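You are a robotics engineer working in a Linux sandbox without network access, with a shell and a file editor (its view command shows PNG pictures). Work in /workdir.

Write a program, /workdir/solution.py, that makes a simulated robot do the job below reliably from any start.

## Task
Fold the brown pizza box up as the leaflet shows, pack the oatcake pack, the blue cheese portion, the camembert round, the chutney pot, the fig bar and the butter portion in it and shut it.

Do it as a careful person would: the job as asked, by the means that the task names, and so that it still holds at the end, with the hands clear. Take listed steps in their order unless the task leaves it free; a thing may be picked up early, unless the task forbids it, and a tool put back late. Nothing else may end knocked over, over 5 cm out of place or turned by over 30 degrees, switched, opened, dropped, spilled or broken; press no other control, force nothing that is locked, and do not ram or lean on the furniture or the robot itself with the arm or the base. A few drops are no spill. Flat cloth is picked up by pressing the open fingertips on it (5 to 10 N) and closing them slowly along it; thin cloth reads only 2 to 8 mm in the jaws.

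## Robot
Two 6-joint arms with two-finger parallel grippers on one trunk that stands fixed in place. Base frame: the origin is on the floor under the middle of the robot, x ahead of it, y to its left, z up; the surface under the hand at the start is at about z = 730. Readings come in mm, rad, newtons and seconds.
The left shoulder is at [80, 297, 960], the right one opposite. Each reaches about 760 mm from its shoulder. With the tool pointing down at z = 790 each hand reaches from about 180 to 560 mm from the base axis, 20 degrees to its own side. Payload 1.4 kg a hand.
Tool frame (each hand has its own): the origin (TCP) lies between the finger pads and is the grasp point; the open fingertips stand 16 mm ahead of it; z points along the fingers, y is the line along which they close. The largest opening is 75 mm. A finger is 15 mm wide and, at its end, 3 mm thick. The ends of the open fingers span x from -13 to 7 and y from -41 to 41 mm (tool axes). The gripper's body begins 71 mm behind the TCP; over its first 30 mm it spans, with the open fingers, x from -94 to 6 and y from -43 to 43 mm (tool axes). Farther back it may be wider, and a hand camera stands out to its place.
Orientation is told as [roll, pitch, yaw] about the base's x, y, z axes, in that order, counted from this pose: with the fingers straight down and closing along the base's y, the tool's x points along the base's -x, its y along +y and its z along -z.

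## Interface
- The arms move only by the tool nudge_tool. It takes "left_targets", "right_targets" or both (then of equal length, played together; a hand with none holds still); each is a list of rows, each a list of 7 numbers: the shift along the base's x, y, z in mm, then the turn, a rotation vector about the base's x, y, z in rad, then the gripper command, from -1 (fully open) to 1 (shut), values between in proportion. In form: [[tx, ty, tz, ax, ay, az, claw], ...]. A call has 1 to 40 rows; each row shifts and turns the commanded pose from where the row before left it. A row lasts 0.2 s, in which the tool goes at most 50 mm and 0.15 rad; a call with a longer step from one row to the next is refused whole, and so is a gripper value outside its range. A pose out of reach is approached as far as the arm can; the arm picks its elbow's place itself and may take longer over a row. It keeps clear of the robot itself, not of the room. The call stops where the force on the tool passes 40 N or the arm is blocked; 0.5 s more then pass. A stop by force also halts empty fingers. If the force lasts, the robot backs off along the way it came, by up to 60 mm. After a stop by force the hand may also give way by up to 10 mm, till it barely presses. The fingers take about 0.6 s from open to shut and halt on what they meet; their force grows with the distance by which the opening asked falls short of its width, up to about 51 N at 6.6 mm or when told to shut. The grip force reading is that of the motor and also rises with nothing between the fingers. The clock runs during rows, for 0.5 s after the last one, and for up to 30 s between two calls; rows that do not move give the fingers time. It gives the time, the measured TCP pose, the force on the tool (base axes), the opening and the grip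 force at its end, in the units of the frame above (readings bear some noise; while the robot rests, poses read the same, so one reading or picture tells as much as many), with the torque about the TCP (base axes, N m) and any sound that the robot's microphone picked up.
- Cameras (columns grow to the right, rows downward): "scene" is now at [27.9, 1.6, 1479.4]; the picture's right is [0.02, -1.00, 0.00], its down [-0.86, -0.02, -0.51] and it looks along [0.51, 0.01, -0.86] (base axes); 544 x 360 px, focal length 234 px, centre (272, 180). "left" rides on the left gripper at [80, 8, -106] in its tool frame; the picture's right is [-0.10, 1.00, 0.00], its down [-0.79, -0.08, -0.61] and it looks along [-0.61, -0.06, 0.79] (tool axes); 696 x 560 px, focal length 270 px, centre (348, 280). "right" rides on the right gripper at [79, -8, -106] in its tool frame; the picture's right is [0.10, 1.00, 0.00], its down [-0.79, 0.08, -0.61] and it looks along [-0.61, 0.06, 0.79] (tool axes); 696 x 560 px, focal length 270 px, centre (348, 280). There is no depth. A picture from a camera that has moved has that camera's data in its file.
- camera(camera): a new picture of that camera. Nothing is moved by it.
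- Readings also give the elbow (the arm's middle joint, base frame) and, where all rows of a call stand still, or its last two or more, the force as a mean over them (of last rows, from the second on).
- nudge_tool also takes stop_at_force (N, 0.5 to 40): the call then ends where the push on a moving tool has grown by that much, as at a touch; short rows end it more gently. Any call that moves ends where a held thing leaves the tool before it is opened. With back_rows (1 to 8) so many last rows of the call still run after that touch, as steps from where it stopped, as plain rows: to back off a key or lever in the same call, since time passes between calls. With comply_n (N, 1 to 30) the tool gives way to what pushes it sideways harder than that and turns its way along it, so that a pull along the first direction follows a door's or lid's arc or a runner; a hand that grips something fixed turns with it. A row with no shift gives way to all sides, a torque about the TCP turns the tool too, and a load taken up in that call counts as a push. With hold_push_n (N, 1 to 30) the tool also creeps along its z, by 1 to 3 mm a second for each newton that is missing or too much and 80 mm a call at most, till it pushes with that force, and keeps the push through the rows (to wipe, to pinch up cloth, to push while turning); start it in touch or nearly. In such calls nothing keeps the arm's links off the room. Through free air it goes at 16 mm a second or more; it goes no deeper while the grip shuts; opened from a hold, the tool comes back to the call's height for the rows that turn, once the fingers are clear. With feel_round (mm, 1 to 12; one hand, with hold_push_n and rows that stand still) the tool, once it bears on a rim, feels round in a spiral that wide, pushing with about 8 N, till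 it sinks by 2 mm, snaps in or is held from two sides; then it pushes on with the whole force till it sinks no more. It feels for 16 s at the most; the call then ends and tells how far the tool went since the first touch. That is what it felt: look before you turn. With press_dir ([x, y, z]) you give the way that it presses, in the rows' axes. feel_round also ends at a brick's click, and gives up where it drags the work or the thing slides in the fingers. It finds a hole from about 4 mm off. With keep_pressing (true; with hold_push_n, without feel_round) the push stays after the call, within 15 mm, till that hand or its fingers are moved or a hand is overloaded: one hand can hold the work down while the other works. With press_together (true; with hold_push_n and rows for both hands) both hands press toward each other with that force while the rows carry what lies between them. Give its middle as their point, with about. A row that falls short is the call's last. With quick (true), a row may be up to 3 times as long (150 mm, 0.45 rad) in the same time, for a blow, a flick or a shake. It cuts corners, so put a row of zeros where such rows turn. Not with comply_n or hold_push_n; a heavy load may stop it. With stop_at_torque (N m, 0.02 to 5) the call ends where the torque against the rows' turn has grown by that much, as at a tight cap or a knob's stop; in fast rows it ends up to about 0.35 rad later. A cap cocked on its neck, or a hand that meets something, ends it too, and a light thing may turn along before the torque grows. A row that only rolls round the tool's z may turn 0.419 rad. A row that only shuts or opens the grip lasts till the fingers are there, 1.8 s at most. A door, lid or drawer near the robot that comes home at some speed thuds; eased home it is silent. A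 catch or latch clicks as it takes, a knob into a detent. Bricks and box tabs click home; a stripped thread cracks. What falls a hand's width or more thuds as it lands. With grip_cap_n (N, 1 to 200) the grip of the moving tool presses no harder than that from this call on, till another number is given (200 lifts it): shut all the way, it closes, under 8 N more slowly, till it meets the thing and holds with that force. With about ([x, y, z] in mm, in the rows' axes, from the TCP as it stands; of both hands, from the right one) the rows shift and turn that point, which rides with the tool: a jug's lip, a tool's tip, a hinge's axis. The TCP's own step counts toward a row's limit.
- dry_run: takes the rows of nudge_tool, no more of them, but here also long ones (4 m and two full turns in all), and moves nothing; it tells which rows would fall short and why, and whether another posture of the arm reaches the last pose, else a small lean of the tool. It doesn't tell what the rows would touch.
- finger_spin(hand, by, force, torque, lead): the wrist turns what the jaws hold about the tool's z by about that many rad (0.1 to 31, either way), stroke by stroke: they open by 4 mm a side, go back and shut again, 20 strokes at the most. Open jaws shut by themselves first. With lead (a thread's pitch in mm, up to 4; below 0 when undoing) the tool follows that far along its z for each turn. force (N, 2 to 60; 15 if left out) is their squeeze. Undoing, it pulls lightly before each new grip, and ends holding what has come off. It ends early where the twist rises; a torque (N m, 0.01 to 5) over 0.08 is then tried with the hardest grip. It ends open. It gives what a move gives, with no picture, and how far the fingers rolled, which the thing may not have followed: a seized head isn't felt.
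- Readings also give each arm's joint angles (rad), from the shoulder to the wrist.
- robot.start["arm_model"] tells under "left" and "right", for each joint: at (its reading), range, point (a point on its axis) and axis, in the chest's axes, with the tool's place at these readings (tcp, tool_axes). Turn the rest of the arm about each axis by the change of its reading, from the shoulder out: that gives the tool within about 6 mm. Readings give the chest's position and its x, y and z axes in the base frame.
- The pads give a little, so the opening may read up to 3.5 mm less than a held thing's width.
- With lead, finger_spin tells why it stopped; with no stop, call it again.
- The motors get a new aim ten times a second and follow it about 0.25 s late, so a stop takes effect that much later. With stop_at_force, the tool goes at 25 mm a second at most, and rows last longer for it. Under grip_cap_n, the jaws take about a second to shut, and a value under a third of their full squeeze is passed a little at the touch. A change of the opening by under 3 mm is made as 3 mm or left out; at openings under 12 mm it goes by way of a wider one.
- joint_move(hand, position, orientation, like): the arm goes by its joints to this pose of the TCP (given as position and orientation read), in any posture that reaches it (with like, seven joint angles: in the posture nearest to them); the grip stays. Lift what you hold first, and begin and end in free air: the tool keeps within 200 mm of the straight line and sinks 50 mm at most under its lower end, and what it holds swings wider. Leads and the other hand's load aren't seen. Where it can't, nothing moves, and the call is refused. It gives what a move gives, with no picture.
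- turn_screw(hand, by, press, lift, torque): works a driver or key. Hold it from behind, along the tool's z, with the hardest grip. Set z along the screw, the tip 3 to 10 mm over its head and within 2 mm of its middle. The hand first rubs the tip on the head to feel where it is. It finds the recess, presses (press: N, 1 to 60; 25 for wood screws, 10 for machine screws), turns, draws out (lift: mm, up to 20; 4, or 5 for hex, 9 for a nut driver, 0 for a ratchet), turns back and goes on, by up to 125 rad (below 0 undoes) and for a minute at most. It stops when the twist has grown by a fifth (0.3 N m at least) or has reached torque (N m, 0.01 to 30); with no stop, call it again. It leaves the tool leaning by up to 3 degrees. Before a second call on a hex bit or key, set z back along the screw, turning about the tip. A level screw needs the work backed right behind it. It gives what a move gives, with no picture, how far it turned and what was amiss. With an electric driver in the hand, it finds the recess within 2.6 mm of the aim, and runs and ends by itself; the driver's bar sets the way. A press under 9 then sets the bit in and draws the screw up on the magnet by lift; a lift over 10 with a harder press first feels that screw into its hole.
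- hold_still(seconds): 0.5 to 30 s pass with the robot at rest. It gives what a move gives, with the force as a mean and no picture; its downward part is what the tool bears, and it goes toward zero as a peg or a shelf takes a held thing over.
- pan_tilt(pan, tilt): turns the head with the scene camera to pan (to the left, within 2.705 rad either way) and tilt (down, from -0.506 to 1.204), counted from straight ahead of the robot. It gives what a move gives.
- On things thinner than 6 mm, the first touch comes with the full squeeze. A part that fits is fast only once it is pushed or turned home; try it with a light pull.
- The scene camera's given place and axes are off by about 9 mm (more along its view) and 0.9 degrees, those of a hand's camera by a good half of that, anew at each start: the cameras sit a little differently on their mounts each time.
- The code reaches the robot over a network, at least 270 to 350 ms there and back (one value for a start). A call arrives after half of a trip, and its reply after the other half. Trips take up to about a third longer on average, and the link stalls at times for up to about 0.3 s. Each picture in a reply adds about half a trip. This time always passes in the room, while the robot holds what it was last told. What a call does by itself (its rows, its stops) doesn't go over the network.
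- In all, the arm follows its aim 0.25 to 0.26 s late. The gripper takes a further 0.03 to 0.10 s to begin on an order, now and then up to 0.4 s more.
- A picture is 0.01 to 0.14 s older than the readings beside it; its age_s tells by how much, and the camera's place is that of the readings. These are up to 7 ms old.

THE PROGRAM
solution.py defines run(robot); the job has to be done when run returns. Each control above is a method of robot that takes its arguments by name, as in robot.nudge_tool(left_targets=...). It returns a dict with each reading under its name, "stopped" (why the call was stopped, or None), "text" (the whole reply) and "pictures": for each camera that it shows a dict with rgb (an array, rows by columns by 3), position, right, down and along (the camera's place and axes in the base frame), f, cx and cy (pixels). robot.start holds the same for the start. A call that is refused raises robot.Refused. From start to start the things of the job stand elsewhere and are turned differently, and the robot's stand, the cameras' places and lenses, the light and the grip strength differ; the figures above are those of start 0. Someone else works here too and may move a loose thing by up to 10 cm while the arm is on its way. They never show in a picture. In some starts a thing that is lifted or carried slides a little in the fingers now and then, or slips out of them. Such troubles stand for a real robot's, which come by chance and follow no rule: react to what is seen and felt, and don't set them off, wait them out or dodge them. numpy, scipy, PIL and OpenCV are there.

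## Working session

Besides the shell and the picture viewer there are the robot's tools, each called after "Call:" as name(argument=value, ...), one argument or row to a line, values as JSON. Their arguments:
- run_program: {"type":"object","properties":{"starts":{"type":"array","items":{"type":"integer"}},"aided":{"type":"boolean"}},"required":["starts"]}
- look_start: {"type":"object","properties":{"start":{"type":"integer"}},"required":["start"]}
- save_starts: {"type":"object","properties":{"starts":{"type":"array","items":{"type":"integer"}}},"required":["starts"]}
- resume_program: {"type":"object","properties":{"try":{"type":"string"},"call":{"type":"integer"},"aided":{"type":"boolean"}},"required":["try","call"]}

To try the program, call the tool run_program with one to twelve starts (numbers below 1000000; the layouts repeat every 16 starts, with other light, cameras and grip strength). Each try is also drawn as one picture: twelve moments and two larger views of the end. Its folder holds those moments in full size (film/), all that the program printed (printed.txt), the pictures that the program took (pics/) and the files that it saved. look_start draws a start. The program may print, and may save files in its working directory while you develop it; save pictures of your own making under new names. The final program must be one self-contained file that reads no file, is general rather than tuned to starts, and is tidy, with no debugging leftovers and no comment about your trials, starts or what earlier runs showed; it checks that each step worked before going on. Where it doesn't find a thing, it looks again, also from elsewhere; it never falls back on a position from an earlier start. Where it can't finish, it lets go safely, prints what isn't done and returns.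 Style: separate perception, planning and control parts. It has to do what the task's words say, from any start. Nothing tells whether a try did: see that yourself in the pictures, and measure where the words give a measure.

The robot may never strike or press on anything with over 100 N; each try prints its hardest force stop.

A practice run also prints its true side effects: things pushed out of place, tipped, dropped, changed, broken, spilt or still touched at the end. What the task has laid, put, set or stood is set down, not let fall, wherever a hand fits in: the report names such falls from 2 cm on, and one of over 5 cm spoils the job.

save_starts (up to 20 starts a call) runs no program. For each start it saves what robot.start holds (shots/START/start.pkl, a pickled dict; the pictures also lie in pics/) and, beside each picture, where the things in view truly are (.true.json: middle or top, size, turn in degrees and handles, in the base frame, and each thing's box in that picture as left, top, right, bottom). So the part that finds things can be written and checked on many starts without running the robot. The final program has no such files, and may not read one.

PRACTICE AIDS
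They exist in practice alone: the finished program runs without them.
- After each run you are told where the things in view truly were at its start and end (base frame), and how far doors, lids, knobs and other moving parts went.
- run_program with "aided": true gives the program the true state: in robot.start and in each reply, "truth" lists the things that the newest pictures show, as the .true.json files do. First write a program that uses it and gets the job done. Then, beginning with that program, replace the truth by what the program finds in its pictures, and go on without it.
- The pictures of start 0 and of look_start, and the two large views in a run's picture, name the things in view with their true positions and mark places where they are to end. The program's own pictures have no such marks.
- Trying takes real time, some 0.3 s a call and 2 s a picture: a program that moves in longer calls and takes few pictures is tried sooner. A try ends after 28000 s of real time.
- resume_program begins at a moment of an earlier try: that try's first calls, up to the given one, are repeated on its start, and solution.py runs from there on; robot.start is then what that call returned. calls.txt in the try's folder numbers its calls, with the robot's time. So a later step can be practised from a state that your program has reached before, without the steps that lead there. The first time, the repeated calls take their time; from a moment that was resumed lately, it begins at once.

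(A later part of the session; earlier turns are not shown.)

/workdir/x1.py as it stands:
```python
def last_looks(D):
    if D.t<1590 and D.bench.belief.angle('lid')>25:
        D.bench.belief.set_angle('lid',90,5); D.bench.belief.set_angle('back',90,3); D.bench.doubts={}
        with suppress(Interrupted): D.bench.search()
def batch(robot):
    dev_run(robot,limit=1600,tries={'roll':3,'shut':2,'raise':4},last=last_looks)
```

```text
truly, parts that move: brown pizza box right front ear turns from 90 (shut) to 0 (open) degrees: -0 at the start, -5.8 to 150.5 on the way, 89.6 at the end; brown pizza box inner wall turns from 90 (shut) to 0 (open) degrees: 0 at the start, 0 to 110.7 on the way, 96.6 at the end; brown pizza box wall top turns from 90 (shut) to 0 (open) degrees: -0 at the start, -0.1 to 98.1 on the way, 82.5 at the end; brown pizza box front wall turns from 90 (shut) to 0 (open) degrees: -0 at the start, -1.6 to 90.6 on the way, 89.5 at the end; brown pizza box right side turns from 90 (shut) to 0 (open) degrees: 0 at the start, 0 to 138.4 on the way, 89.8 at the end; brown pizza box left front ear turns from 90 (shut) to 0 (open) degrees: -0 at the start, -29.8 to 147.7 on the way, 89.6 at the end; brown pizza box right back ear turns from 90 (shut) to 0 (open) degrees: 0 at the start, -5.9 to 150.1 on the way, 89.4 at the end; brown pizza box back wall turns from 90 (shut) to 0 (open) degrees: -0 at the start, -1.8 to 90.5 on the way, 87.5 at the end
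The box is folded, packed and shut.

start 157: the program ran to its end; ended at 1212 s after 457 calls; force stops 0; side effects: none; picture: runs/070_start157/film.png
truly, at the start (base frame, mm): brown pizza box middle [414.0, -173.0, 731.0], turned -178.0 degrees; oatcake pack middle [392.0, 196.0, 743.0], turned -91.0 degrees; brown pizza box inside top [414.0, -175.0, 733.0], turned -178.0 degrees; blue cheese portion middle [391.0, 120.0, 742.0], turned -91.0 degrees; camembert round middle [477.0, 195.0, 743.0], turned -91.0 degrees; chutney pot middle [476.0, 119.0, 743.0], turned -91.0 degrees; fig bar middle [562.0, 194.0, 742.0], turned -91.0 degrees; butter portion middle [561.0, 118.0, 742.0], turned -91.0 degrees; brown pizza box right front ear middle [291.0, -52.0, 731.0], turned to -0.0 degrees (shut 90.0, open 0.0); brown pizza box front wall middle [410.0, -49.0, 731.0], turned to -0.0 degrees (shut 90.0, open 0.0); brown pizza box right side middle [296.0, -177.0, 731.0], turned to -0.0 degrees (shut 90.0, open 0.0); brown pizza box wall top middle [409.0, -21.0, 731.0], turned to -0.0 degrees (shut 90.0, open 0.0); brown pizza box inner wall middle [408.0, 6.0, 731.0], turned to 0.0 degrees (shut 90.0, open 0.0); steel tray middle [477.0, 157.0, 736.0], turned -91.0 degrees; brown pizza box left front ear middle [528.0, -44.0, 731.0], turned to -0.0 degrees (shut 90.0, open 0.0); brown pizza box right back ear middle [300.0, -300.0, 731.0], turned to 0.0 degrees (shut 90.0, open 0.0)
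truly, at the end (base frame, mm): brown pizza box middle [418.0, -87.0, 731.0], turned 178.0 degrees; brown pizza box inside top [418.0, -88.0, 733.0], turned 178.0 degrees; brown pizza box back wall middle [415.0, -187.0, 756.0], turned to 87.8 degrees (shut 90.0, open 0.0); brown pizza box right back ear middle [349.0, -180.0, 756.0], turned to 89.4 degrees (shut 90.0, open 0.0); brown pizza box lid middle [418.0, -94.0, 777.0], turned to 94.2 degrees (shut 90.0, open 0.0); brown pizza box right lid wing middle [329.0, -88.0, 758.0], turned to 89.7 degrees (shut 90.0, open 0.0); brown pizza box right side middle [324.0, -84.0, 756.0], turned to 89.6 degrees (shut 90.0, open 0.0); brown pizza box left side middle [512.0, -90.0, 756.0], turned to 89.6 degrees (shut 90.0, open 0.0); steel tray middle [477.0, 157.0, 736.0], turned -91.0 degrees; brown pizza box wall top middle [421.0, 9.0, 781.0], turned to 81.4 degrees (shut 90.0, open 0.0); brown pizza box lid flap middle [421.0, 1.0, 754.0], turned to 85.6 degrees (shut 90.0, open 0.0); brown pizza box inner wall middle [421.0, 6.0, 757.0], turned to 97.7 degrees (shut 90.0, open 0.0); brown pizza box right front ear middle [357.0, 11.0, 756.0], turned to 89.6 degrees (shut 90.0, open 0.0); brown pizza box front wall middle [422.0, 13.0, 756.0], turned to 89.5 degrees (shut 90.0, open 0.0)
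truly, parts that move: brown pizza box right front ear turns from 90 (shut) to 0 (open) degrees: -0 at the start, -6.8 to 150.5 on the way, 89.6 at the end; brown pizza box front wall turns from 90 (shut) to 0 (open) degrees: -0 at the start, -0.9 to 90.6 on the way, 89.5 at the end; brown pizza box right side turns from 90 (shut) to 0 (open) degrees: -0 at the start, -0 to 139 on the way, 89.6 at the end; brown pizza box wall top turns from 90 (shut) to 0 (open) degrees: -0 at the start, -0.1 to 97.6 on the way, 81.4 at the end; brown pizza box inner wall turns from 90 (shut) to 0 (open) degrees: 0 at the start, 0 to 111.8 on the way, 97.7 at the end; brown pizza box left front ear turns from 90 (shut) to 0 (open) degrees: -0 at the start, -27.8 to 145.2 on the way, 89.6 at the end; brown pizza box right back ear turns from 90 (shut) to 0 (open) degrees: 0 at the start, -6.8 to 150 on the way, 89.4 at the end; brown pizza box left side turns from 90 (shut) to 0 (open) degrees: 0 at the start, 0 to 147.8 on the way, 89.6 at the end
The box is folded, packed and shut.

start 158: the program ran to its end; ended at 1211 s after 458 calls; force stops 0; side effects: none; picture: runs/070_start158/film.png
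truly, at the start (base frame, mm): brown pizza box middle [509.0, -159.0, 731.0], turned -170.0 degrees; oatcake pack middle [510.0, 331.0, 743.0], turned -152.0 degrees; brown pizza box inside top [510.0, -161.0, 733.0], turned -170.0 degrees; blue cheese portion middle [442.0, 296.0, 742.0], turned -152.0 degrees; camembert round middle [549.0, 256.0, 743.0], turned -152.0 degrees; chutney pot middle [482.0, 221.0, 743.0], turned -152.0 degrees; fig bar middle [589.0, 181.0, 742.0], turned -152.0 degrees; butter portion middle [521.0, 145.0, 742.0], turned -152.0 degrees; brown pizza box right front ear middle [372.0, -56.0, 731.0], turned to -0.0 degrees (shut 90.0, open 0.0); steel tray middle [516.0, 238.0, 736.0], turned -152.0 degrees; brown pizza box right side middle [392.0, -179.0, 731.0], turned to 0.0 degrees (shut 90.0, open 0.0); brown pizza box front wall middle [489.0, -37.0, 731.0], turned to -0.0 degrees (shut 90.0, open 0.0); brown pizza box wall top middle [484.0, -10.0, 731.0], turned to -0.0 degrees (shut 90.0, open 0.0); brown pizza box inner wall middle [479.0, 17.0, 731.0], turned to 0.0 degrees (shut 90.0, open 0.0); brown pizza box right back ear middle [413.0, -301.0, 731.0], turned to 0.0 degrees (shut 90.0, open 0.0); brown pizza box back wall middle [530.0, -281.0, 731.0], turned to -0.0 degrees (shut 90.0, open 0.0)
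truly, at the end (base frame, mm): brown pizza box middle [454.0, -75.0, 731.0], turned 177.0 degrees; brown pizza box right back ear middle [383.0, -168.0, 756.0], turned to 89.4 degrees (shut 90.0, open 0.0); brown pizza box back wall middle [449.0, -175.0, 756.0], turned to 87.5 degrees (shut 90.0, open 0.0); brown pizza box lid middle [453.0, -82.0, 777.0], turned to 94.3 degrees (shut 90.0, open 0.0); brown pizza box right lid wing middle [363.0, -76.0, 758.0], turned to 87.9 degrees (shut 90.0, open 0.0); brown pizza box right side middle [360.0, -71.0, 756.0], turned to 89.6 degrees (shut 90.0, open 0.0); steel tray middle [516.0, 238.0, 736.0], turned -152.0 degrees; brown pizza box left side middle [548.0, -80.0, 756.0], turned to 89.6 degrees (shut 90.0, open 0.0); brown pizza box wall top middle [458.0, 21.0, 781.0], turned to 83.7 degrees (shut 90.0, open 0.0); brown pizza box inner wall middle [458.0, 17.0, 757.0], turned to 95.4 degrees (shut 90.0, open 0.0); brown pizza box front wall middle [458.0, 24.0, 756.0], turned to 89.4 degrees (shut 90.0, open 0.0)
truly, parts that move: brown pizza box right front ear turns from 90 (shut) to 0 (open) degrees: -0 at the start, -4.2 to 150.8 on the way, 89.6 at the end; brown pizza box right side turns from 90 (shut) to 0 (open) degrees: 0 at the start, 0 to 137.4 on the way, 89.6 at the end; brown pizza box front wall turns from 90 (shut) to 0 (open) degrees: -0 at the start, -1.1 to 90.6 on the way, 89.4 at the end; brown pizza box wall top turns from 90 (shut) to 0 (open) degrees: -0 at the start, -0.1 to 98.1 on the way, 83.7 at the end; brown pizza box inner wall turns from 90 (shut) to 0 (open) degrees: 0 at the start, 0 to 111.9 on the way, 95.4 at the end; brown pizza box right back ear turns from 90 (shut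) to 0 (open) degrees: 0 at the start, -4.4 to 150.2 on the way, 89.4 at the end; brown pizza box back wall turns from 90 (shut) to 0 (open) degrees: -0 at the start, -1.3 to 90.5 on the way, 87.5 at the end; brown pizza box right lid wing turns from 90 (shut) to 0 (open) degrees: 0 at the start, 0 to 148.1 on the way, 87.9 at the end
The box is folded, packed and shut.

start 159: the program ran to its end; ended at 1296 s after 485 calls; force stops 0; side effects: none; picture: runs/070_start159/film.png
truly, at the start (base frame, mm): brown pizza box middle [531.0, -108.0, 731.0], turned 157.0 degrees; oatcake pack middle [465.0, 258.0, 743.0], turned -100.0 degrees; brown pizza box inside top [530.0, -110.0, 733.0], turned 157.0 degrees; blue cheese portion middle [452.0, 183.0, 742.0], turned -100.0 degrees; camembert round middle [549.0, 243.0, 743.0], turned -100.0 degrees; chutney pot middle [536.0, 168.0, 743.0], turned -100.0 degrees; fig bar middle [632.0, 229.0, 742.0], turned -100.0 degrees; butter portion middle [620.0, 154.0, 742.0], turned -100.0 degrees; steel tray middle [542.0, 206.0, 736.0], turned -100.0 degrees; brown pizza box right side middle [422.0, -61.0, 731.0], turned to 0.0 degrees (shut 90.0, open 0.0); brown pizza box right back ear middle [373.0, -174.0, 731.0], turned to 0.0 degrees (shut 90.0, open 0.0); brown pizza box right front ear middle [472.0, 54.0, 731.0], turned to -0.0 degrees (shut 90.0, open 0.0); brown pizza box right lid wing middle [333.0, -290.0, 731.0], turned to 0.0 degrees (shut 90.0, open 0.0); brown pizza box inner wall middle [602.0, 56.0, 731.0], turned to 0.0 degrees (shut 90.0, open 0.0); brown pizza box back wall middle [482.0, -222.0, 731.0], turned to -0.0 degrees (shut 90.0, open 0.0); brown pizza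 box wall top middle [591.0, 31.0, 731.0], turned to -0.0 degrees (shut 90.0, open 0.0)
truly, at the end (base frame, mm): brown pizza box inside top [448.0, -82.0, 733.0], turned 179.0 degrees; brown pizza box right back ear middle [380.0, -175.0, 756.0], turned to 89.5 degrees (shut 90.0, open 0.0); brown pizza box back wall middle [446.0, -180.0, 756.0], turned to 88.2 degrees (shut 90.0, open 0.0); brown pizza box lid middle [448.0, -86.0, 777.0], turned to 93.8 degrees (shut 90.0, open 0.0); brown pizza box right lid wing middle [359.0, -82.0, 758.0], turned to 89.9 degrees (shut 90.0, open 0.0); brown pizza box right side middle [354.0, -78.0, 756.0], turned to 90.0 degrees (shut 90.0, open 0.0); brown pizza box left side middle [542.0, -82.0, 756.0], turned to 89.5 degrees (shut 90.0, open 0.0); steel tray middle [542.0, 206.0, 736.0], turned -100.0 degrees; brown pizza box wall top middle [450.0, 16.0, 781.0], turned to 81.4 degrees (shut 90.0, open 0.0); brown pizza box inner wall middle [450.0, 12.0, 757.0], turned to 97.7 degrees (shut 90.0, open 0.0); brown pizza box front wall middle [450.0, 19.0, 756.0], turned to 89.5 degrees (shut 90.0, open 0.0)
truly, parts that move: brown pizza box right side turns from 90 (shut) to 0 (open) degrees: 0 at the start, 0 to 138.4 on the way, 90 at the end; brown pizza box right back ear turns from 90 (shut) to 0 (open) degrees: 0 at the start, -6 to 150.7 on the way, 89.5 at the end; brown pizza box right front ear turns from 90 (shut) to 0 (open) degrees: -0 at the start, -5.8 to 151 on the way, 89.6 at the end; brown pizza box right lid wing turns from 90 (shut) to 0 (open) degrees: 0 at the start, 0 to 152.8 on the way, 89.9 at the end; brown pizza box inner wall turns from 90 (shut) to 0 (open) degrees: 0 at the start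, 0 to 107.6 on the way, 97.7 at the end; brown pizza box back wall turns from 90 (shut) to 0 (open) degrees: -0 at the start, -1.4 to 90.5 on the way, 88.2 at the end; brown pizza box wall top turns from 90 (shut) to 0 (open) degrees: -0 at the start, -0.6 to 96.8 on the way, 81.4 at the end; brown pizza box front wall turns from 90 (shut) to 0 (open) degrees: -0 at the start, -0.8 to 90.7 on the way, 89.5 at the end
The box is folded, packed and shut.

start 160: the program ran to its end; ended at 1151 s after 433 calls; force stops 0; side effects: none; picture: runs/070_start160/film.png
truly, at the start (base frame, mm): brown pizza box middle [495.0, -238.0, 731.0], turned 177.0 degrees; oatcake pack middle [366.0, 188.0, 743.0], turned -80.0 degrees; brown pizza box inside top [495.0, -240.0, 733.0], turned 177.0 degrees; blue cheese portion middle [378.0, 113.0, 742.0], turned -80.0 degrees; camembert round middle [450.0, 202.0, 743.0], turned -80.0 degrees; chutney pot middle [462.0, 127.0, 743.0], turned -80.0 degrees; fig bar middle [533.0, 216.0, 742.0], turned -80.0 degrees; butter portion middle [546.0, 141.0, 742.0], turned -80.0 degrees; brown pizza box right front ear middle [382.0, -108.0, 731.0], turned to -0.0 degrees (shut 90.0, open 0.0); brown pizza box right side middle [377.0, -232.0, 731.0], turned to 0.0 degrees (shut 90.0, open 0.0); brown pizza box wall top middle [502.0, -86.0, 731.0], turned to -0.0 degrees (shut 90.0, open 0.0); brown pizza box front wall middle [501.0, -114.0, 731.0], turned to -0.0 degrees (shut 90.0, open 0.0); brown pizza box inner wall middle [503.0, -59.0, 731.0], turned to 0.0 degrees (shut 90.0, open 0.0); brown pizza box right back ear middle [371.0, -356.0, 731.0], turned to 0.0 degrees (shut 90.0, open 0.0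); steel tray middle [456.0, 164.0, 736.0], turned -80.0 degrees; brown pizza box left front ear middle [619.0, -118.0, 731.0], turned to -0.0 degrees (shut 90.0, open 0.0)
truly, at the end (base frame, mm): brown pizza box middle [424.0, -83.0, 731.0], turned 176.0 degrees; brown pizza box inside top [423.0, -84.0, 733.0], turned 176.0 degrees; brown pizza box back wall middle [417.0, -183.0, 756.0], turned to 87.4 degrees (shut 90.0, open 0.0); brown pizza box right back ear middle [351.0, -174.0, 756.0], turned to 89.4 degrees (shut 90.0, open 0.0); brown pizza box lid middle [423.0, -90.0, 781.0], turned to 92.3 degrees (shut 90.0, open 0.0); brown pizza box right lid wing middle [334.0, -80.0, 762.0], turned to 89.9 degrees (shut 90.0, open 0.0); brown pizza box right side middle [330.0, -76.0, 756.0], turned to 89.7 degrees (shut 90.0, open 0.0); brown pizza box left side middle [518.0, -89.0, 756.0], turned to 89.5 degrees (shut 90.0, open 0.0); steel tray middle [456.0, 164.0, 736.0], turned -80.0 degrees; brown pizza box wall top middle [430.0, 13.0, 781.0], turned to 85.8 degrees (shut 90.0, open 0.0); brown pizza box lid flap middle [430.0, 5.0, 761.0], turned to 87.3 degrees (shut 90.0, open 0.0); brown pizza box inner wall middle [430.0, 9.0, 757.0], turned to 93.4 degrees (shut 90.0, open 0.0); brown pizza box right front ear middle [365.0, 17.0, 756.0], turned to 89.6 degrees (shut 90.0, open 0.0); brown pizza box front wall middle [430.0, 16.0, 756.0], turned to 89.4 degrees (shut 90.0, open 0.0); pizza box leaflet middle [762.0, -245.0, 863.0], turned -101.0 degrees
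truly, parts that move: brown pizza box right front ear turns from 90 (shut) to 0 (open) degrees: -0 at the start, -12 to 150.8 on the way, 89.6 at the end; brown pizza box right side turns from 90 (shut) to 0 (open) degrees: 0 at the start, 0 to 141.7 on the way, 89.7 at the end; brown pizza box wall top turns from 90 (shut) to 0 (open) degrees: -0 at the start, -0.2 to 97.8 on the way, 85.8 at the end; brown pizza box front wall turns from 90 (shut) to 0 (open) degrees: -0 at the start, -0.8 to 90.7 on the way, 89.4 at the end; brown pizza box inner wall turns from 90 (shut) to 0 (open) degrees: 0 at the start, 0 to 107.8 on the way, 93.4 at the end; brown pizza box right back ear turns from 90 (shut) to 0 (open) degrees: 0 at the start, -12.3 to 150.2 on the way, 89.4 at the end; brown pizza box left front ear turns from 90 (shut) to 0 (open) degrees: -0 at the start, -28 to 146.3 on the way, 89.6 at the end; brown pizza box back wall turns from 90 (shut) to 0 (open) degrees: -0 at the start, -1.6 to 90.5 on the way, 87.4 at the end
The box is folded, packed and shut.

start 161: the program ran to its end; ended at 1278 s after 477 calls; force stops 1, the hardest at 40 N; side effects: none; picture: runs/070_start161/film.png
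truly, at the start (base frame, mm): brown pizza box middle [403.0, -279.0, 731.0], turned 154.0 degrees; oatcake pack middle [350.0, 71.0, 743.0], turned -87.0 degrees; brown pizza box inside top [402.0, -281.0, 733.0], turned 154.0 degrees; blue cheese portion middle [355.0, -5.0, 742.0], turned -87.0 degrees; camembert round middle [435.0, 76.0, 743.0], turned -87.0 degrees; chutney pot middle [440.0, 0.0, 743.0], turned -87.0 degrees; fig bar middle [520.0, 81.0, 742.0], turned -87.0 degrees; butter portion middle [525.0, 5.0, 742.0], turned -87.0 degrees; brown pizza box right side middle [296.0, -228.0, 731.0], turned to 0.0 degrees (shut 90.0, open 0.0); brown pizza box right front ear middle [351.0, -115.0, 731.0], turned to -0.0 degrees (shut 90.0, open 0.0); brown pizza box front wall middle [457.0, -168.0, 731.0], turned to -0.0 degrees (shut 90.0, open 0.0); brown pizza box wall top middle [469.0, -143.0, 731.0], turned to -0.0 degrees (shut 90.0, open 0.0); brown pizza box right back ear middle [243.0, -339.0, 731.0], turned to 0.0 degrees (shut 90.0, open 0.0); brown pizza box inner wall middle [481.0, -118.0, 731.0], turned to 0.0 degrees (shut 90.0, open 0.0); brown pizza box back wall middle [349.0, -391.0, 731.0], turned to -0.0 degrees (shut 90.0, open 0.0); brown pizza box left side middle [510.0, -331.0, 731.0], turned to 0.0 degrees (shut 90.0, open 0.0)
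truly, at the end (base frame, mm): brown pizza box middle [413.0, -184.0, 731.0], turned 178.0 degrees; brown pizza box inside top [413.0, -185.0, 733.0], turned 178.0 degrees; brown pizza box lid middle [413.0, -191.0, 778.0], turned to 94.1 degrees (shut 90.0, open 0.0); brown pizza box back wall middle [410.0, -284.0, 756.0], turned to 87.5 degrees (shut 90.0, open 0.0); brown pizza box right back ear middle [343.0, -278.0, 756.0], turned to 89.4 degrees (shut 90.0, open 0.0); brown pizza box right lid wing middle [323.0, -185.0, 758.0], turned to 90.3 degrees (shut 90.0, open 0.0); brown pizza box right side middle [319.0, -181.0, 756.0], turned to 89.6 degrees (shut 90.0, open 0.0); brown pizza box wall top middle [416.0, -88.0, 781.0], turned to 83.3 degrees (shut 90.0, open 0.0); brown pizza box left side middle [507.0, -187.0, 756.0], turned to 89.6 degrees (shut 90.0, open 0.0); brown pizza box lid flap middle [416.0, -96.0, 755.0], turned to 85.6 degrees (shut 90.0, open 0.0); brown pizza box inner wall middle [416.0, -92.0, 757.0], turned to 95.8 degrees (shut 90.0, open 0.0); brown pizza box right front ear middle [351.0, -86.0, 756.0], turned to 89.6 degrees (shut 90.0, open 0.0); brown pizza box front wall middle [416.0, -85.0, 756.0], turned to 89.5 degrees (shut 90.0, open 0.0); steel tray middle [437.0, 38.0, 736.0], turned -87.0 degrees; pizza box leaflet middle [763.0, -326.0, 863.0], turned -101.0 degrees
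truly, parts that move: brown pizza box right side turns from 90 (shut) to 0 (open) degrees: 0 at the start, 0 to 145.8 on the way, 89.6 at the end; brown pizza box right front ear turns from 90 (shut) to 0 (open) degrees: -0 at the start, -22.6 to 150.8 on the way, 89.6 at the end; brown pizza box front wall turns from 90 (shut) to 0 (open) degrees: -0 at the start, -2.1 to 90.6 on the way, 89.5 at the end; brown pizza box wall top turns from 90 (shut) to 0 (open) degrees: -0 at the start, -0.1 to 98.2 on the way, 83.3 at the end; brown pizza box right back ear turns from 90 (shut) to 0 (open) degrees: 0 at the start, -23 to 149.5 on the way, 89.4 at the end; brown pizza box inner wall turns from 90 (shut) to 0 (open) degrees: 0 at the start, 0 to 112.2 on the way, 95.8 at the end; brown pizza box back wall turns from 90 (shut) to 0 (open) degrees: -0 at the start, -1.9 to 90.5 on the way, 87.5 at the end; brown pizza box left side turns from 90 (shut) to 0 (open) degrees: 0 at the start, 0 to 147.8 on the way, 89.6 at the end
The box is folded, packed and shut.

start 162: the program ran to its end; ended at 1193 s after 458 calls; force stops 0; side effects: none; picture: runs/070_start162/film.png
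truly, at the start (base frame, mm): brown pizza box middle [547.0, -153.0, 731.0], turned 158.0 degrees; oatcake pack middle [490.0, 177.0, 743.0], turned 5.0 degrees; blue cheese portion middle [565.0, 184.0, 742.0], turned 5.0 degrees; camembert round middle [482.0, 262.0, 743.0], turned 5.0 degrees; chutney pot middle [558.0, 268.0, 743.0], turned 5.0 degrees; fig bar middle [475.0, 347.0, 742.0], turned 5.0 degrees; butter portion middle [551.0, 353.0, 742.0], turned 5.0 degrees; brown pizza box right side middle [436.0, -109.0, 731.0], turned to 0.0 degrees (shut 90.0, open 0.0); brown pizza box right back ear middle [391.0, -223.0, 731.0], turned to 0.0 degrees (shut 90.0, open 0.0); brown pizza box right front ear middle [483.0, 7.0, 731.0], turned to -0.0 degrees (shut 90.0, open 0.0); brown pizza box back wall middle [501.0, -268.0, 731.0], turned to -0.0 degrees (shut 90.0, open 0.0); brown pizza box right lid wing middle [355.0, -341.0, 731.0], turned to 0.0 degrees (shut 90.0, open 0.0); brown pizza box front wall middle [592.0, -37.0, 731.0], turned to -0.0 degrees (shut 90.0, open 0.0); brown pizza box wall top middle [603.0, -12.0, 731.0], turned to -0.0 degrees (shut 90.0, open 0.0); brown pizza box inner wall middle [613.0, 14.0, 731.0], turned to 0.0 degrees (shut 90.0, open 0.0); brown pizza box lid middle [457.0, -378.0, 731.0], turned to 0.0 degrees (shut 90.0, open 0.0)
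truly, at the end (base frame, mm): brown pizza box right back ear middle [383.0, -172.0, 756.0], turned to 89.5 degrees (shut 90.0, open 0.0); brown pizza box back wall middle [450.0, -179.0, 756.0], turned to 88.5 degrees (shut 90.0, open 0.0); brown pizza box lid middle [454.0, -85.0, 777.0], turned to 93.5 degrees (shut 90.0, open 0.0); brown pizza box right lid wing middle [365.0, -79.0, 758.0], turned to 90.5 degrees (shut 90.0, open 0.0); brown pizza box right side middle [360.0, -75.0, 756.0], turned to 89.5 degrees (shut 90.0, open 0.0); steel tray middle [520.0, 265.0, 736.0], turned 5.0 degrees; brown pizza box left side middle [548.0, -83.0, 756.0], turned to 89.5 degrees (shut 90.0, open 0.0); brown pizza box wall top middle [458.0, 17.0, 781.0], turned to 82.7 degrees (shut 90.0, open 0.0); brown pizza box inner wall middle [458.0, 13.0, 757.0], turned to 96.4 degrees (shut 90.0, open 0.0); brown pizza box front wall middle [458.0, 20.0, 756.0], turned to 89.5 degrees (shut 90.0, open 0.0)
truly, parts that move: brown pizza box right side turns from 90 (shut) to 0 (open) degrees: 0 at the start, 0 to 140.4 on the way, 89.5 at the end; brown pizza box right back ear turns from 90 (shut) to 0 (open) degrees: 0 at the start, -9.4 to 149.5 on the way, 89.5 at the end; brown pizza box right front ear turns from 90 (shut) to 0 (open) degrees: -0 at the start, -9.1 to 150.8 on the way, 89.6 at the end; brown pizza box back wall turns from 90 (shut) to 0 (open) degrees: -0 at the start, -1.5 to 90.5 on the way, 88.5 at the end; brown pizza box right lid wing turns from 90 (shut) to 0 (open) degrees: 0 at the start, 0 to 153.2 on the way, 90.5 at the end; brown pizza box front wall turns from 90 (shut) to 0 (open) degrees: -0 at the start, -1 to 90.6 on the way, 89.5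 at the end; brown pizza box wall top turns from 90 (shut) to 0 (open) degrees: -0 at the start, -0.1 to 97.6 on the way, 82.7 at the end; brown pizza box inner wall turns from 90 (shut) to 0 (open) degrees: 0 at the start, 0 to 111 on the way, 96.4 at the end
The box is folded, packed and shut.

start 163: the program ran to its end; ended at 1235 s after 461 calls; force stops 0; side effects: none; picture: runs/070_start163/film.png
truly, at the start (base frame, mm): brown pizza box middle [419.0, -136.0, 731.0], turned -179.0 degrees; oatcake pack middle [337.0, 185.0, 743.0], turned -85.0 degrees; brown pizza box inside top [419.0, -138.0, 733.0], turned -179.0 degrees; blue cheese portion middle [343.0, 109.0, 742.0], turned -85.0 degrees; camembert round middle [422.0, 192.0, 743.0], turned -85.0 degrees; chutney pot middle [428.0, 117.0, 743.0], turned -85.0 degrees; fig bar middle [506.0, 200.0, 742.0], turned -85.0 degrees; butter portion middle [513.0, 124.0, 742.0], turned -85.0 degrees; brown pizza box right front ear middle [297.0, -14.0, 731.0], turned to -0.0 degrees (shut 90.0, open 0.0); brown pizza box right side middle [300.0, -139.0, 731.0], turned to 0.0 degrees (shut 90.0, open 0.0); brown pizza box front wall middle [415.0, -12.0, 731.0], turned to -0.0 degrees (shut 90.0, open 0.0); brown pizza box wall top middle [415.0, 15.0, 731.0], turned to -0.0 degrees (shut 90.0, open 0.0); steel tray middle [425.0, 154.0, 736.0], turned -85.0 degrees; brown pizza box inner wall middle [414.0, 43.0, 731.0], turned to 0.0 degrees (shut 90.0, open 0.0); brown pizza box right back ear middle [303.0, -262.0, 731.0], turned to 0.0 degrees (shut 90.0, open 0.0); brown pizza box back wall middle [422.0, -260.0, 731.0], turned to -0.0 degrees (shut 90.0, open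 0.0)
truly, at the end (base frame, mm): brown pizza box middle [417.0, -82.0, 731.0], turned 179.0 degrees; brown pizza box inside top [417.0, -84.0, 733.0], turned 179.0 degrees; brown pizza box back wall middle [415.0, -182.0, 756.0], turned to 87.4 degrees (shut 90.0, open 0.0); brown pizza box right back ear middle [349.0, -176.0, 756.0], turned to 89.4 degrees (shut 90.0, open 0.0); brown pizza box lid middle [417.0, -89.0, 780.0], turned to 92.9 degrees (shut 90.0, open 0.0); brown pizza box right lid wing middle [327.0, -84.0, 761.0], turned to 89.2 degrees (shut 90.0, open 0.0); brown pizza box right side middle [323.0, -80.0, 756.0], turned to 89.5 degrees (shut 90.0, open 0.0); steel tray middle [425.0, 156.0, 736.0], turned -86.0 degrees; brown pizza box left side middle [511.0, -84.0, 756.0], turned to 89.5 degrees (shut 90.0, open 0.0); brown pizza box wall top middle [419.0, 14.0, 781.0], turned to 83.7 degrees (shut 90.0, open 0.0); brown pizza box lid flap middle [419.0, 6.0, 759.0], turned to 86.7 degrees (shut 90.0, open 0.0); brown pizza box inner wall middle [419.0, 10.0, 757.0], turned to 95.4 degrees (shut 90.0, open 0.0); brown pizza box right front ear middle [354.0, 15.0, 756.0], turned to 89.6 degrees (shut 90.0, open 0.0); brown pizza box front wall middle [419.0, 17.0, 756.0], turned to 89.4 degrees (shut 90.0, open 0.0); pizza box leaflet middle [717.0, -280.0, 863.0], turned -85.0 degrees; red napkin middle [665.0, 298.0, 747.0], its own corners [[644.0, 402.0, 731.0], [571.0, 286.0, 735.0], [656.0, 154.0, 756.0], [767.0, 354.0, 731.0]], 35% lying open
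truly, parts that move: brown pizza box right front ear turns from 90 (shut) to 0 (open) degrees: -0 at the start, -3.1 to 150.5 on the way, 89.6 at the end; brown pizza box right side turns from 90 (shut) to 0 (open) degrees: 0 at the start, 0 to 136.6 on the way, 89.5 at the end; brown pizza box front wall turns from 90 (shut) to 0 (open) degrees: -0 at the start, -1.9 to 90.6 on the way, 89.4 at the end; brown pizza box wall top turns from 90 (shut) to 0 (open) degrees: -0 at the start, -0.6 to 97.5 on the way, 83.7 at the end; brown pizza box inner wall turns from 90 (shut) to 0 (open) degrees: 0 at the start, -0.1 to 111.4 on the way, 95.4 at the end; brown pizza box right back ear turns from 90 (shut) to 0 (open) degrees: 0 at the start, -3.2 to 151 on the way, 89.4 at the end; brown pizza box back wall turns from 90 (shut) to 0 (open) degrees: -0 at the start, -1.2 to 90.5 on the way, 87.4 at the end; brown pizza box lid turns from 90 (shut) to 0 (open) degrees: 0 at the start, -0.5 to 93.7 on the way, 92.9 at the end
The box is folded, packed and shut.

start 164: the program ran to its end; ended at 1262 s after 488 calls; force stops 0; side effects: none; picture: runs/070_start164/film.png
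truly, at the start (base frame, mm): brown pizza box middle [508.0, -145.0, 731.0], turned -178.0 degrees; oatcake pack middle [455.0, 142.0, 743.0], turned 18.0 degrees; brown pizza box inside top [508.0, -147.0, 733.0], turned -178.0 degrees; blue cheese portion middle [528.0, 166.0, 742.0], turned 18.0 degrees; camembert round middle [429.0, 223.0, 743.0], turned 18.0 degrees; chutney pot middle [501.0, 247.0, 743.0], turned 18.0 degrees; fig bar middle [402.0, 304.0, 742.0], turned 18.0 degrees; butter portion middle [475.0, 328.0, 742.0], turned 18.0 degrees; brown pizza box right front ear middle [384.0, -25.0, 731.0], turned to -0.0 degrees (shut 90.0, open 0.0); brown pizza box right side middle [389.0, -150.0, 731.0], turned to 0.0 degrees (shut 90.0, open 0.0); brown pizza box wall top middle [502.0, 6.0, 731.0], turned to -0.0 degrees (shut 90.0, open 0.0); brown pizza box front wall middle [503.0, -22.0, 731.0], turned to -0.0 degrees (shut 90.0, open 0.0); brown pizza box inner wall middle [501.0, 33.0, 731.0], turned to 0.0 degrees (shut 90.0, open 0.0); brown pizza box right back ear middle [394.0, -273.0, 731.0], turned to 0.0 degrees (shut 90.0, open 0.0); steel tray middle [465.0, 235.0, 736.0], turned 18.0 degrees; brown pizza box left front ear middle [621.0, -16.0, 731.0], turned to -0.0 degrees (shut 90.0, open 0.0)
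truly, at the end (base frame, mm): brown pizza box middle [447.0, -77.0, 731.0], turned 179.0 degrees; brown pizza box inside top [447.0, -79.0, 733.0], turned 179.0 degrees; brown pizza box right back ear middle [378.0, -172.0, 756.0], turned to 89.6 degrees (shut 90.0, open 0.0); brown pizza box back wall middle [445.0, -177.0, 756.0], turned to 87.7 degrees (shut 90.0, open 0.0); steel tray middle [465.0, 235.0, 736.0], turned 18.0 degrees; brown pizza box lid middle [447.0, -84.0, 777.0], turned to 94.3 degrees (shut 90.0, open 0.0); brown pizza box right lid wing middle [357.0, -80.0, 758.0], turned to 90.0 degrees (shut 90.0, open 0.0); brown pizza box right side middle [353.0, -75.0, 756.0], turned to 89.6 degrees (shut 90.0, open 0.0); brown pizza box left lid wing middle [537.0, -84.0, 758.0], turned to 89.3 degrees (shut 90.0, open 0.0); brown pizza box left side middle [541.0, -79.0, 756.0], turned to 89.6 degrees (shut 90.0, open 0.0); brown pizza box wall top middle [449.0, 19.0, 781.0], turned to 80.8 degrees (shut 90.0, open 0.0); brown pizza box inner wall middle [449.0, 15.0, 757.0], turned to 98.2 degrees (shut 90.0, open 0.0); brown pizza box front wall middle [449.0, 22.0, 756.0], turned to 89.5 degrees (shut 90.0, open 0.0)
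truly, parts that move: brown pizza box right front ear turns from 90 (shut) to 0 (open) degrees: -0 at the start, -2.3 to 150.8 on the way, 89.6 at the end; brown pizza box right side turns from 90 (shut) to 0 (open) degrees: 0 at the start, 0 to 136.1 on the way, 89.6 at the end; brown pizza box wall top turns from 90 (shut) to 0 (open) degrees: -0 at the start, -0.1 to 97.3 on the way, 80.8 at the end; brown pizza box front wall turns from 90 (shut) to 0 (open) degrees: -0 at the start, -0.8 to 90.6 on the way, 89.5 at the end; brown pizza box inner wall turns from 90 (shut) to 0 (open) degrees: 0 at the start, -0.1 to 107.8 on the way, 98.2 at the end; brown pizza box right back ear turns from 90 (shut) to 0 (open) degrees: 0 at the start, -2.4 to 150 on the way, 89.6 at the end; brown pizza box left front ear turns from 90 (shut) to 0 (open) degrees: -0 at the start, -28.3 to 94.3 on the way, 89.6 at the end; brown pizza box right lid wing turns from 90 (shut) to 0 (open) degrees: 0 at the start, 0 to 152.7 on the way, 90 at the end
The box is folded, packed and shut.

start 167: the program ran to its end; ended at 1268 s after 482 calls; force stops 0; side effects: none; picture: runs/070_start167/film.png
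truly, at the start (base frame, mm): brown pizza box middle [512.0, -208.0, 731.0], turned 167.0 degrees; oatcake pack middle [430.0, 197.0, 743.0], turned -99.0 degrees; brown pizza box inside top [511.0, -209.0, 733.0], turned 167.0 degrees; blue cheese portion middle [418.0, 122.0, 742.0], turned -99.0 degrees; camembert round middle [514.0, 183.0, 743.0], turned -99.0 degrees; chutney pot middle [502.0, 109.0, 743.0], turned -99.0 degrees; fig bar middle [598.0, 170.0, 742.0], turned -99.0 degrees; butter portion middle [586.0, 95.0, 742.0], turned -99.0 degrees; brown pizza box right front ear middle [424.0, -59.0, 731.0], turned to -0.0 degrees (shut 90.0, open 0.0); brown pizza box right side middle [396.0, -181.0, 731.0], turned to 0.0 degrees (shut 90.0, open 0.0); brown pizza box right back ear middle [369.0, -301.0, 731.0], turned to 0.0 degrees (shut 90.0, open 0.0); brown pizza box front wall middle [540.0, -87.0, 731.0], turned to -0.0 degrees (shut 90.0, open 0.0); brown pizza box wall top middle [546.0, -60.0, 731.0], turned to -0.0 degrees (shut 90.0, open 0.0); brown pizza box inner wall middle [552.0, -33.0, 731.0], turned to 0.0 degrees (shut 90.0, open 0.0); steel tray middle [508.0, 146.0, 736.0], turned -99.0 degrees; brown pizza box back wall middle [484.0, -328.0, 731.0], turned to -0.0 degrees (shut 90.0, open 0.0)
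truly, at the end (base frame, mm): brown pizza box middle [452.0, -89.0, 731.0], turned 177.0 degrees; brown pizza box right back ear middle [381.0, -182.0, 756.0], turned to 89.4 degrees (shut 90.0, open 0.0); brown pizza box back wall middle [447.0, -189.0, 756.0], turned to 87.4 degrees (shut 90.0, open 0.0); brown pizza box lid middle [452.0, -96.0, 780.0], turned to 93.1 degrees (shut 90.0, open 0.0); brown pizza box right lid wing middle [363.0, -89.0, 760.0], turned to 90.1 degrees (shut 90.0, open 0.0); brown pizza box right side middle [358.0, -85.0, 756.0], turned to 89.7 degrees (shut 90.0, open 0.0); brown pizza box left side middle [546.0, -94.0, 756.0], turned to 89.5 degrees (shut 90.0, open 0.0); brown pizza box wall top middle [457.0, 7.0, 781.0], turned to 85.0 degrees (shut 90.0, open 0.0); brown pizza box lid flap middle [456.0, -2.0, 758.0], turned to 86.6 degrees (shut 90.0, open 0.0); brown pizza box inner wall middle [457.0, 3.0, 757.0], turned to 94.2 degrees (shut 90.0, open 0.0); steel tray middle [508.0, 146.0, 736.0], turned -99.0 degrees; brown pizza box front wall middle [457.0, 10.0, 756.0], turned to 89.4 degrees (shut 90.0, open 0.0)
truly, parts that move: brown pizza box right front ear turns from 90 (shut) to 0 (open) degrees: -0 at the start, -8.1 to 151.2 on the way, 89.6 at the end; brown pizza box right side turns from 90 (shut) to 0 (open) degrees: 0 at the start, 0 to 139.9 on the way, 89.7 at the end; brown pizza box right back ear turns from 90 (shut) to 0 (open) degrees: 0 at the start, -8.4 to 149.2 on the way, 89.4 at the end; brown pizza box front wall turns from 90 (shut) to 0 (open) degrees: -0 at the start, -1.9 to 90.6 on the way, 89.4 at the end; brown pizza box wall top turns from 90 (shut) to 0 (open) degrees: -0 at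 the start, -0.7 to 98.3 on the way, 85 at the end; brown pizza box inner wall turns from 90 (shut) to 0 (open) degrees: 0 at the start, 0 to 109.4 on the way, 94.2 at the end; brown pizza box back wall turns from 90 (shut) to 0 (open) degrees: -0 at the start, -1.6 to 90.5 on the way, 87.4 at the end; brown pizza box right lid wing turns from 90 (shut) to 0 (open) degrees: 0 at the start, 0 to 153 on the way, 90.1 at the end
The box is folded, packed and shut.
```

```bash
cd /workdir; cp -r src /tmp/src_070; ls; wc -l src/*.py; cat mk.sh; cat mb.sh; cat sm.sh; ls runs | tail -14
```

```text
an21.py
an25.py
cal.py
cal2.py
cal3.pkl
ctl.py
ctl2.py
dev.py
e1.py
e10.py
e11.py
e12.py
e13.py
e14.py
e15.py
e16.py
e17.py
e18.py
e19.py
e2.py
e20.py
e21.py
e22.py
e23.py
e24.py
e25.py
e26.py
e27.py
e28.py
e29.py
e3.py
e30.py
e31.py
e32.py
e33.py
e4.py
e5.py
e6.py
e7.py
e8.py
e9.py
fake.py
fake2.py
fitc.py
fk.sh
free.pkl
g1.py
g2.py
g3.py
g4.py
g5.py
kin.py
lay.py
lg.sh
mb.sh
mk.sh
mont.py
pics
prim.py
prim_037.py
prim_041.py
prim_050.py
prim_old.py
reach.py
rect.py
rp.py
runs
shots
show.py
sm.sh
solution.py
src
start0
t1.py
t10.py
t11.py
t12.py
t13.py
t14.py
t15.py
t16.py
t2.py
t3.py
t4.py
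t5.py
t6.py
t7.py
t8.py
t9.py
top.py
v
x1.py
   219 src/a_geom.py
   408 src/b_see.py
   125 src/c_food.py
   293 src/d_ctl.py
   917 src/e_plan.py
   219 src/f_pack.py
  2181 total
#!/bin/bash
# mk.sh 'args of dev_run' [extra files]  |  mk.sh final
cd /workdir
if [ "$1" == final ]; then cat src/*.py > solution.py; else (cat src/*.py dev.py $2; printf "def run(robot): dev_run(robot,$1)\n") > solution.py; fi
#!/bin/bash
# mb.sh : dev build that runs batch() of x1.py
cd /workdir; (cat src/*.py dev.py x1.py; echo "def run(robot): batch(robot)") > solution.py
#!/bin/bash
# sm.sh RUN_startK : condensed story
awk '/^#/{s=$0; sub(/ n=.*/,"",s); if(s!=p){printf "\n%s @%s:",s,$(NF-2); p=s}} /^ =/{printf " =%s/%s",$(NF-4),$(NF-2)} /^ >/{if($2!~/free_hands|regain|withdraw|sweep/)printf " %s",$2} /STOP/{printf " [STOP%s %s]",$2,substr($0,index($0,"):")+3,22)} /REJECT/{printf " [REJ%s %s]",$1,$5} /INTERRUPTED/&&!/stopped/{printf " [INT %s]",substr($0,15,70)} /EXTRA/&&!/taken/{printf " [%s]",substr($0,9,60)} /Error/{print}' /workdir/runs/$1/log.txt | sed 's/)//g' | cut -c1-${W:-600}
068_start144
069_start153
070_start154
070_start155
070_start156
070_start157
070_start158
070_start159
070_start160
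070_start161
070_start162
070_start163
070_start164
070_start167
```

```bash
cd /workdir; for k in 154 155 156 157 158 159 160 161 162 163 164 167; do echo "== $k: $(wc -l < runs/070_start$k/log.txt) lines; $(grep -c -i -E 'again|retry|trouble|INTERRUPT' runs/070_start$k/log.txt) retries"; grep -i -E 'trouble|INTERRUPT|failed|not done' runs/070_start$k/log.txt | cut -c1-160 | head -5; done; ls runs/070_start154
```

```text
== 154: 826 lines; 10 retries
  INTERRUPTED bend_over stopped in row 11 (right hand): the held thing left the tool ['bend_over:1476', 'play:985']
  INTERRUPTED lift stopped in row 14 (right hand): the arm was blocked (hand on ['lift:1435', 'play:985']
  INTERRUPTED lift stopped in row 14 (right hand): the arm was blocked (hand on ['lift:1435', 'play:985']
  INTERRUPTED lift stopped in row 14 (right hand): the arm was blocked (hand on ['lift:1435', 'play:985']
  INTERRUPTED lift stopped in row 14 (right hand): the arm was blocked (hand on ['lift:1435', 'play:985']
== 155: 600 lines; 2 retries
  INTERRUPTED lift stopped in row 4 (right hand): the force on the tool passed  ['lift:1435', 'play:985']
  INTERRUPTED lift stopped in row 2 (right hand): the force on the tool passed  ['lift:1432', 'play:985']
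== 156: 645 lines; 2 retries
  INTERRUPTED lift stopped in row 14 (right hand): the arm was blocked (hand on ['lift:1435', 'play:985']
  INTERRUPTED shoot stopped in row 7 (left hand): the held thing left the tool;  ['shoot:1041', 'wait:990', 'play:985']
== 157: 619 lines; 2 retries
  INTERRUPTED box not where expected ['far_ears:1604', 'ears:1593', 'confirm:1239']
  INTERRUPTED roll_up stopped in row 7 (right hand): the arm was blocked; the comm ['roll_up:1449', 'play:985']
== 158: 619 lines; 1 retries
  INTERRUPTED roll_up stopped in row 6 (right hand): the held thing left the tool; ['roll_up:1449', 'play:985']
== 159: 681 lines; 5 retries
  INTERRUPTED box not where expected ['far_ears:1604', 'ears:1593', 'confirm:1239']
  INTERRUPTED lift stopped in row 14 (right hand): the arm was blocked (hand on ['lift:1435', 'play:985']
  INTERRUPTED lift stopped in row 14 (right hand): the arm was blocked (hand on ['lift:1435', 'play:985']
  INTERRUPTED roll_up stopped in row 11 (right hand): the arm was blocked (hand on ['roll_up:1451', 'play:985']
  INTERRUPTED take missed the food ['take:2088']
== 160: 585 lines; 0 retries
== 161: 647 lines; 1 retries
  INTERRUPTED lift stopped in row 14 (right hand): the force on the tool passed ['lift:1435', 'play:985']
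== 162: 636 lines; 4 retries
  INTERRUPTED roll_up stopped in row 11 (right hand): the arm was blocked (hand on ['roll_up:1451', 'play:985']
  INTERRUPTED pin stopped in row 23 (left hand): the arm was blocked; the comm ['pin:1543', 'play:985']
  INTERRUPTED free_hands stopped in row 14 (left hand): the arm was blocked; the comm ['free_hands:1172', 'park:1196', 'play:985']
  INTERRUPTED roll_up stopped in row 11 (right hand): the arm was blocked (hand on ['roll_up:1451', 'play:985']
== 163: 627 lines; 1 retries
  INTERRUPTED roll_up stopped in row 11 (right hand): the arm was blocked (hand on ['roll_up:1451', 'play:985']
== 164: 676 lines; 3 retries
  INTERRUPTED roll_up stopped in row 11 (right hand): the arm was blocked (hand on ['roll_up:1451', 'play:985']
  INTERRUPTED roll_up stopped in row 11 (right hand): the arm was blocked; the com ['roll_up:1451', 'play:985']
  INTERRUPTED take missed the food ['take:2088']
== 167: 676 lines; 3 retries
  INTERRUPTED lift stopped in row 14 (right hand): the arm was blocked (hand on ['lift:1435', 'play:985']
  INTERRUPTED take missed the food ['take:2088']
  INTERRUPTED shoot stopped in row 6 (left hand): the held thing left the tool;  ['shoot:1041', 'wait:990', 'play:985']
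calls.txt
film
film.png
log.txt
pics
points.pkl
printed.txt
shots.pkl
solution.py
```

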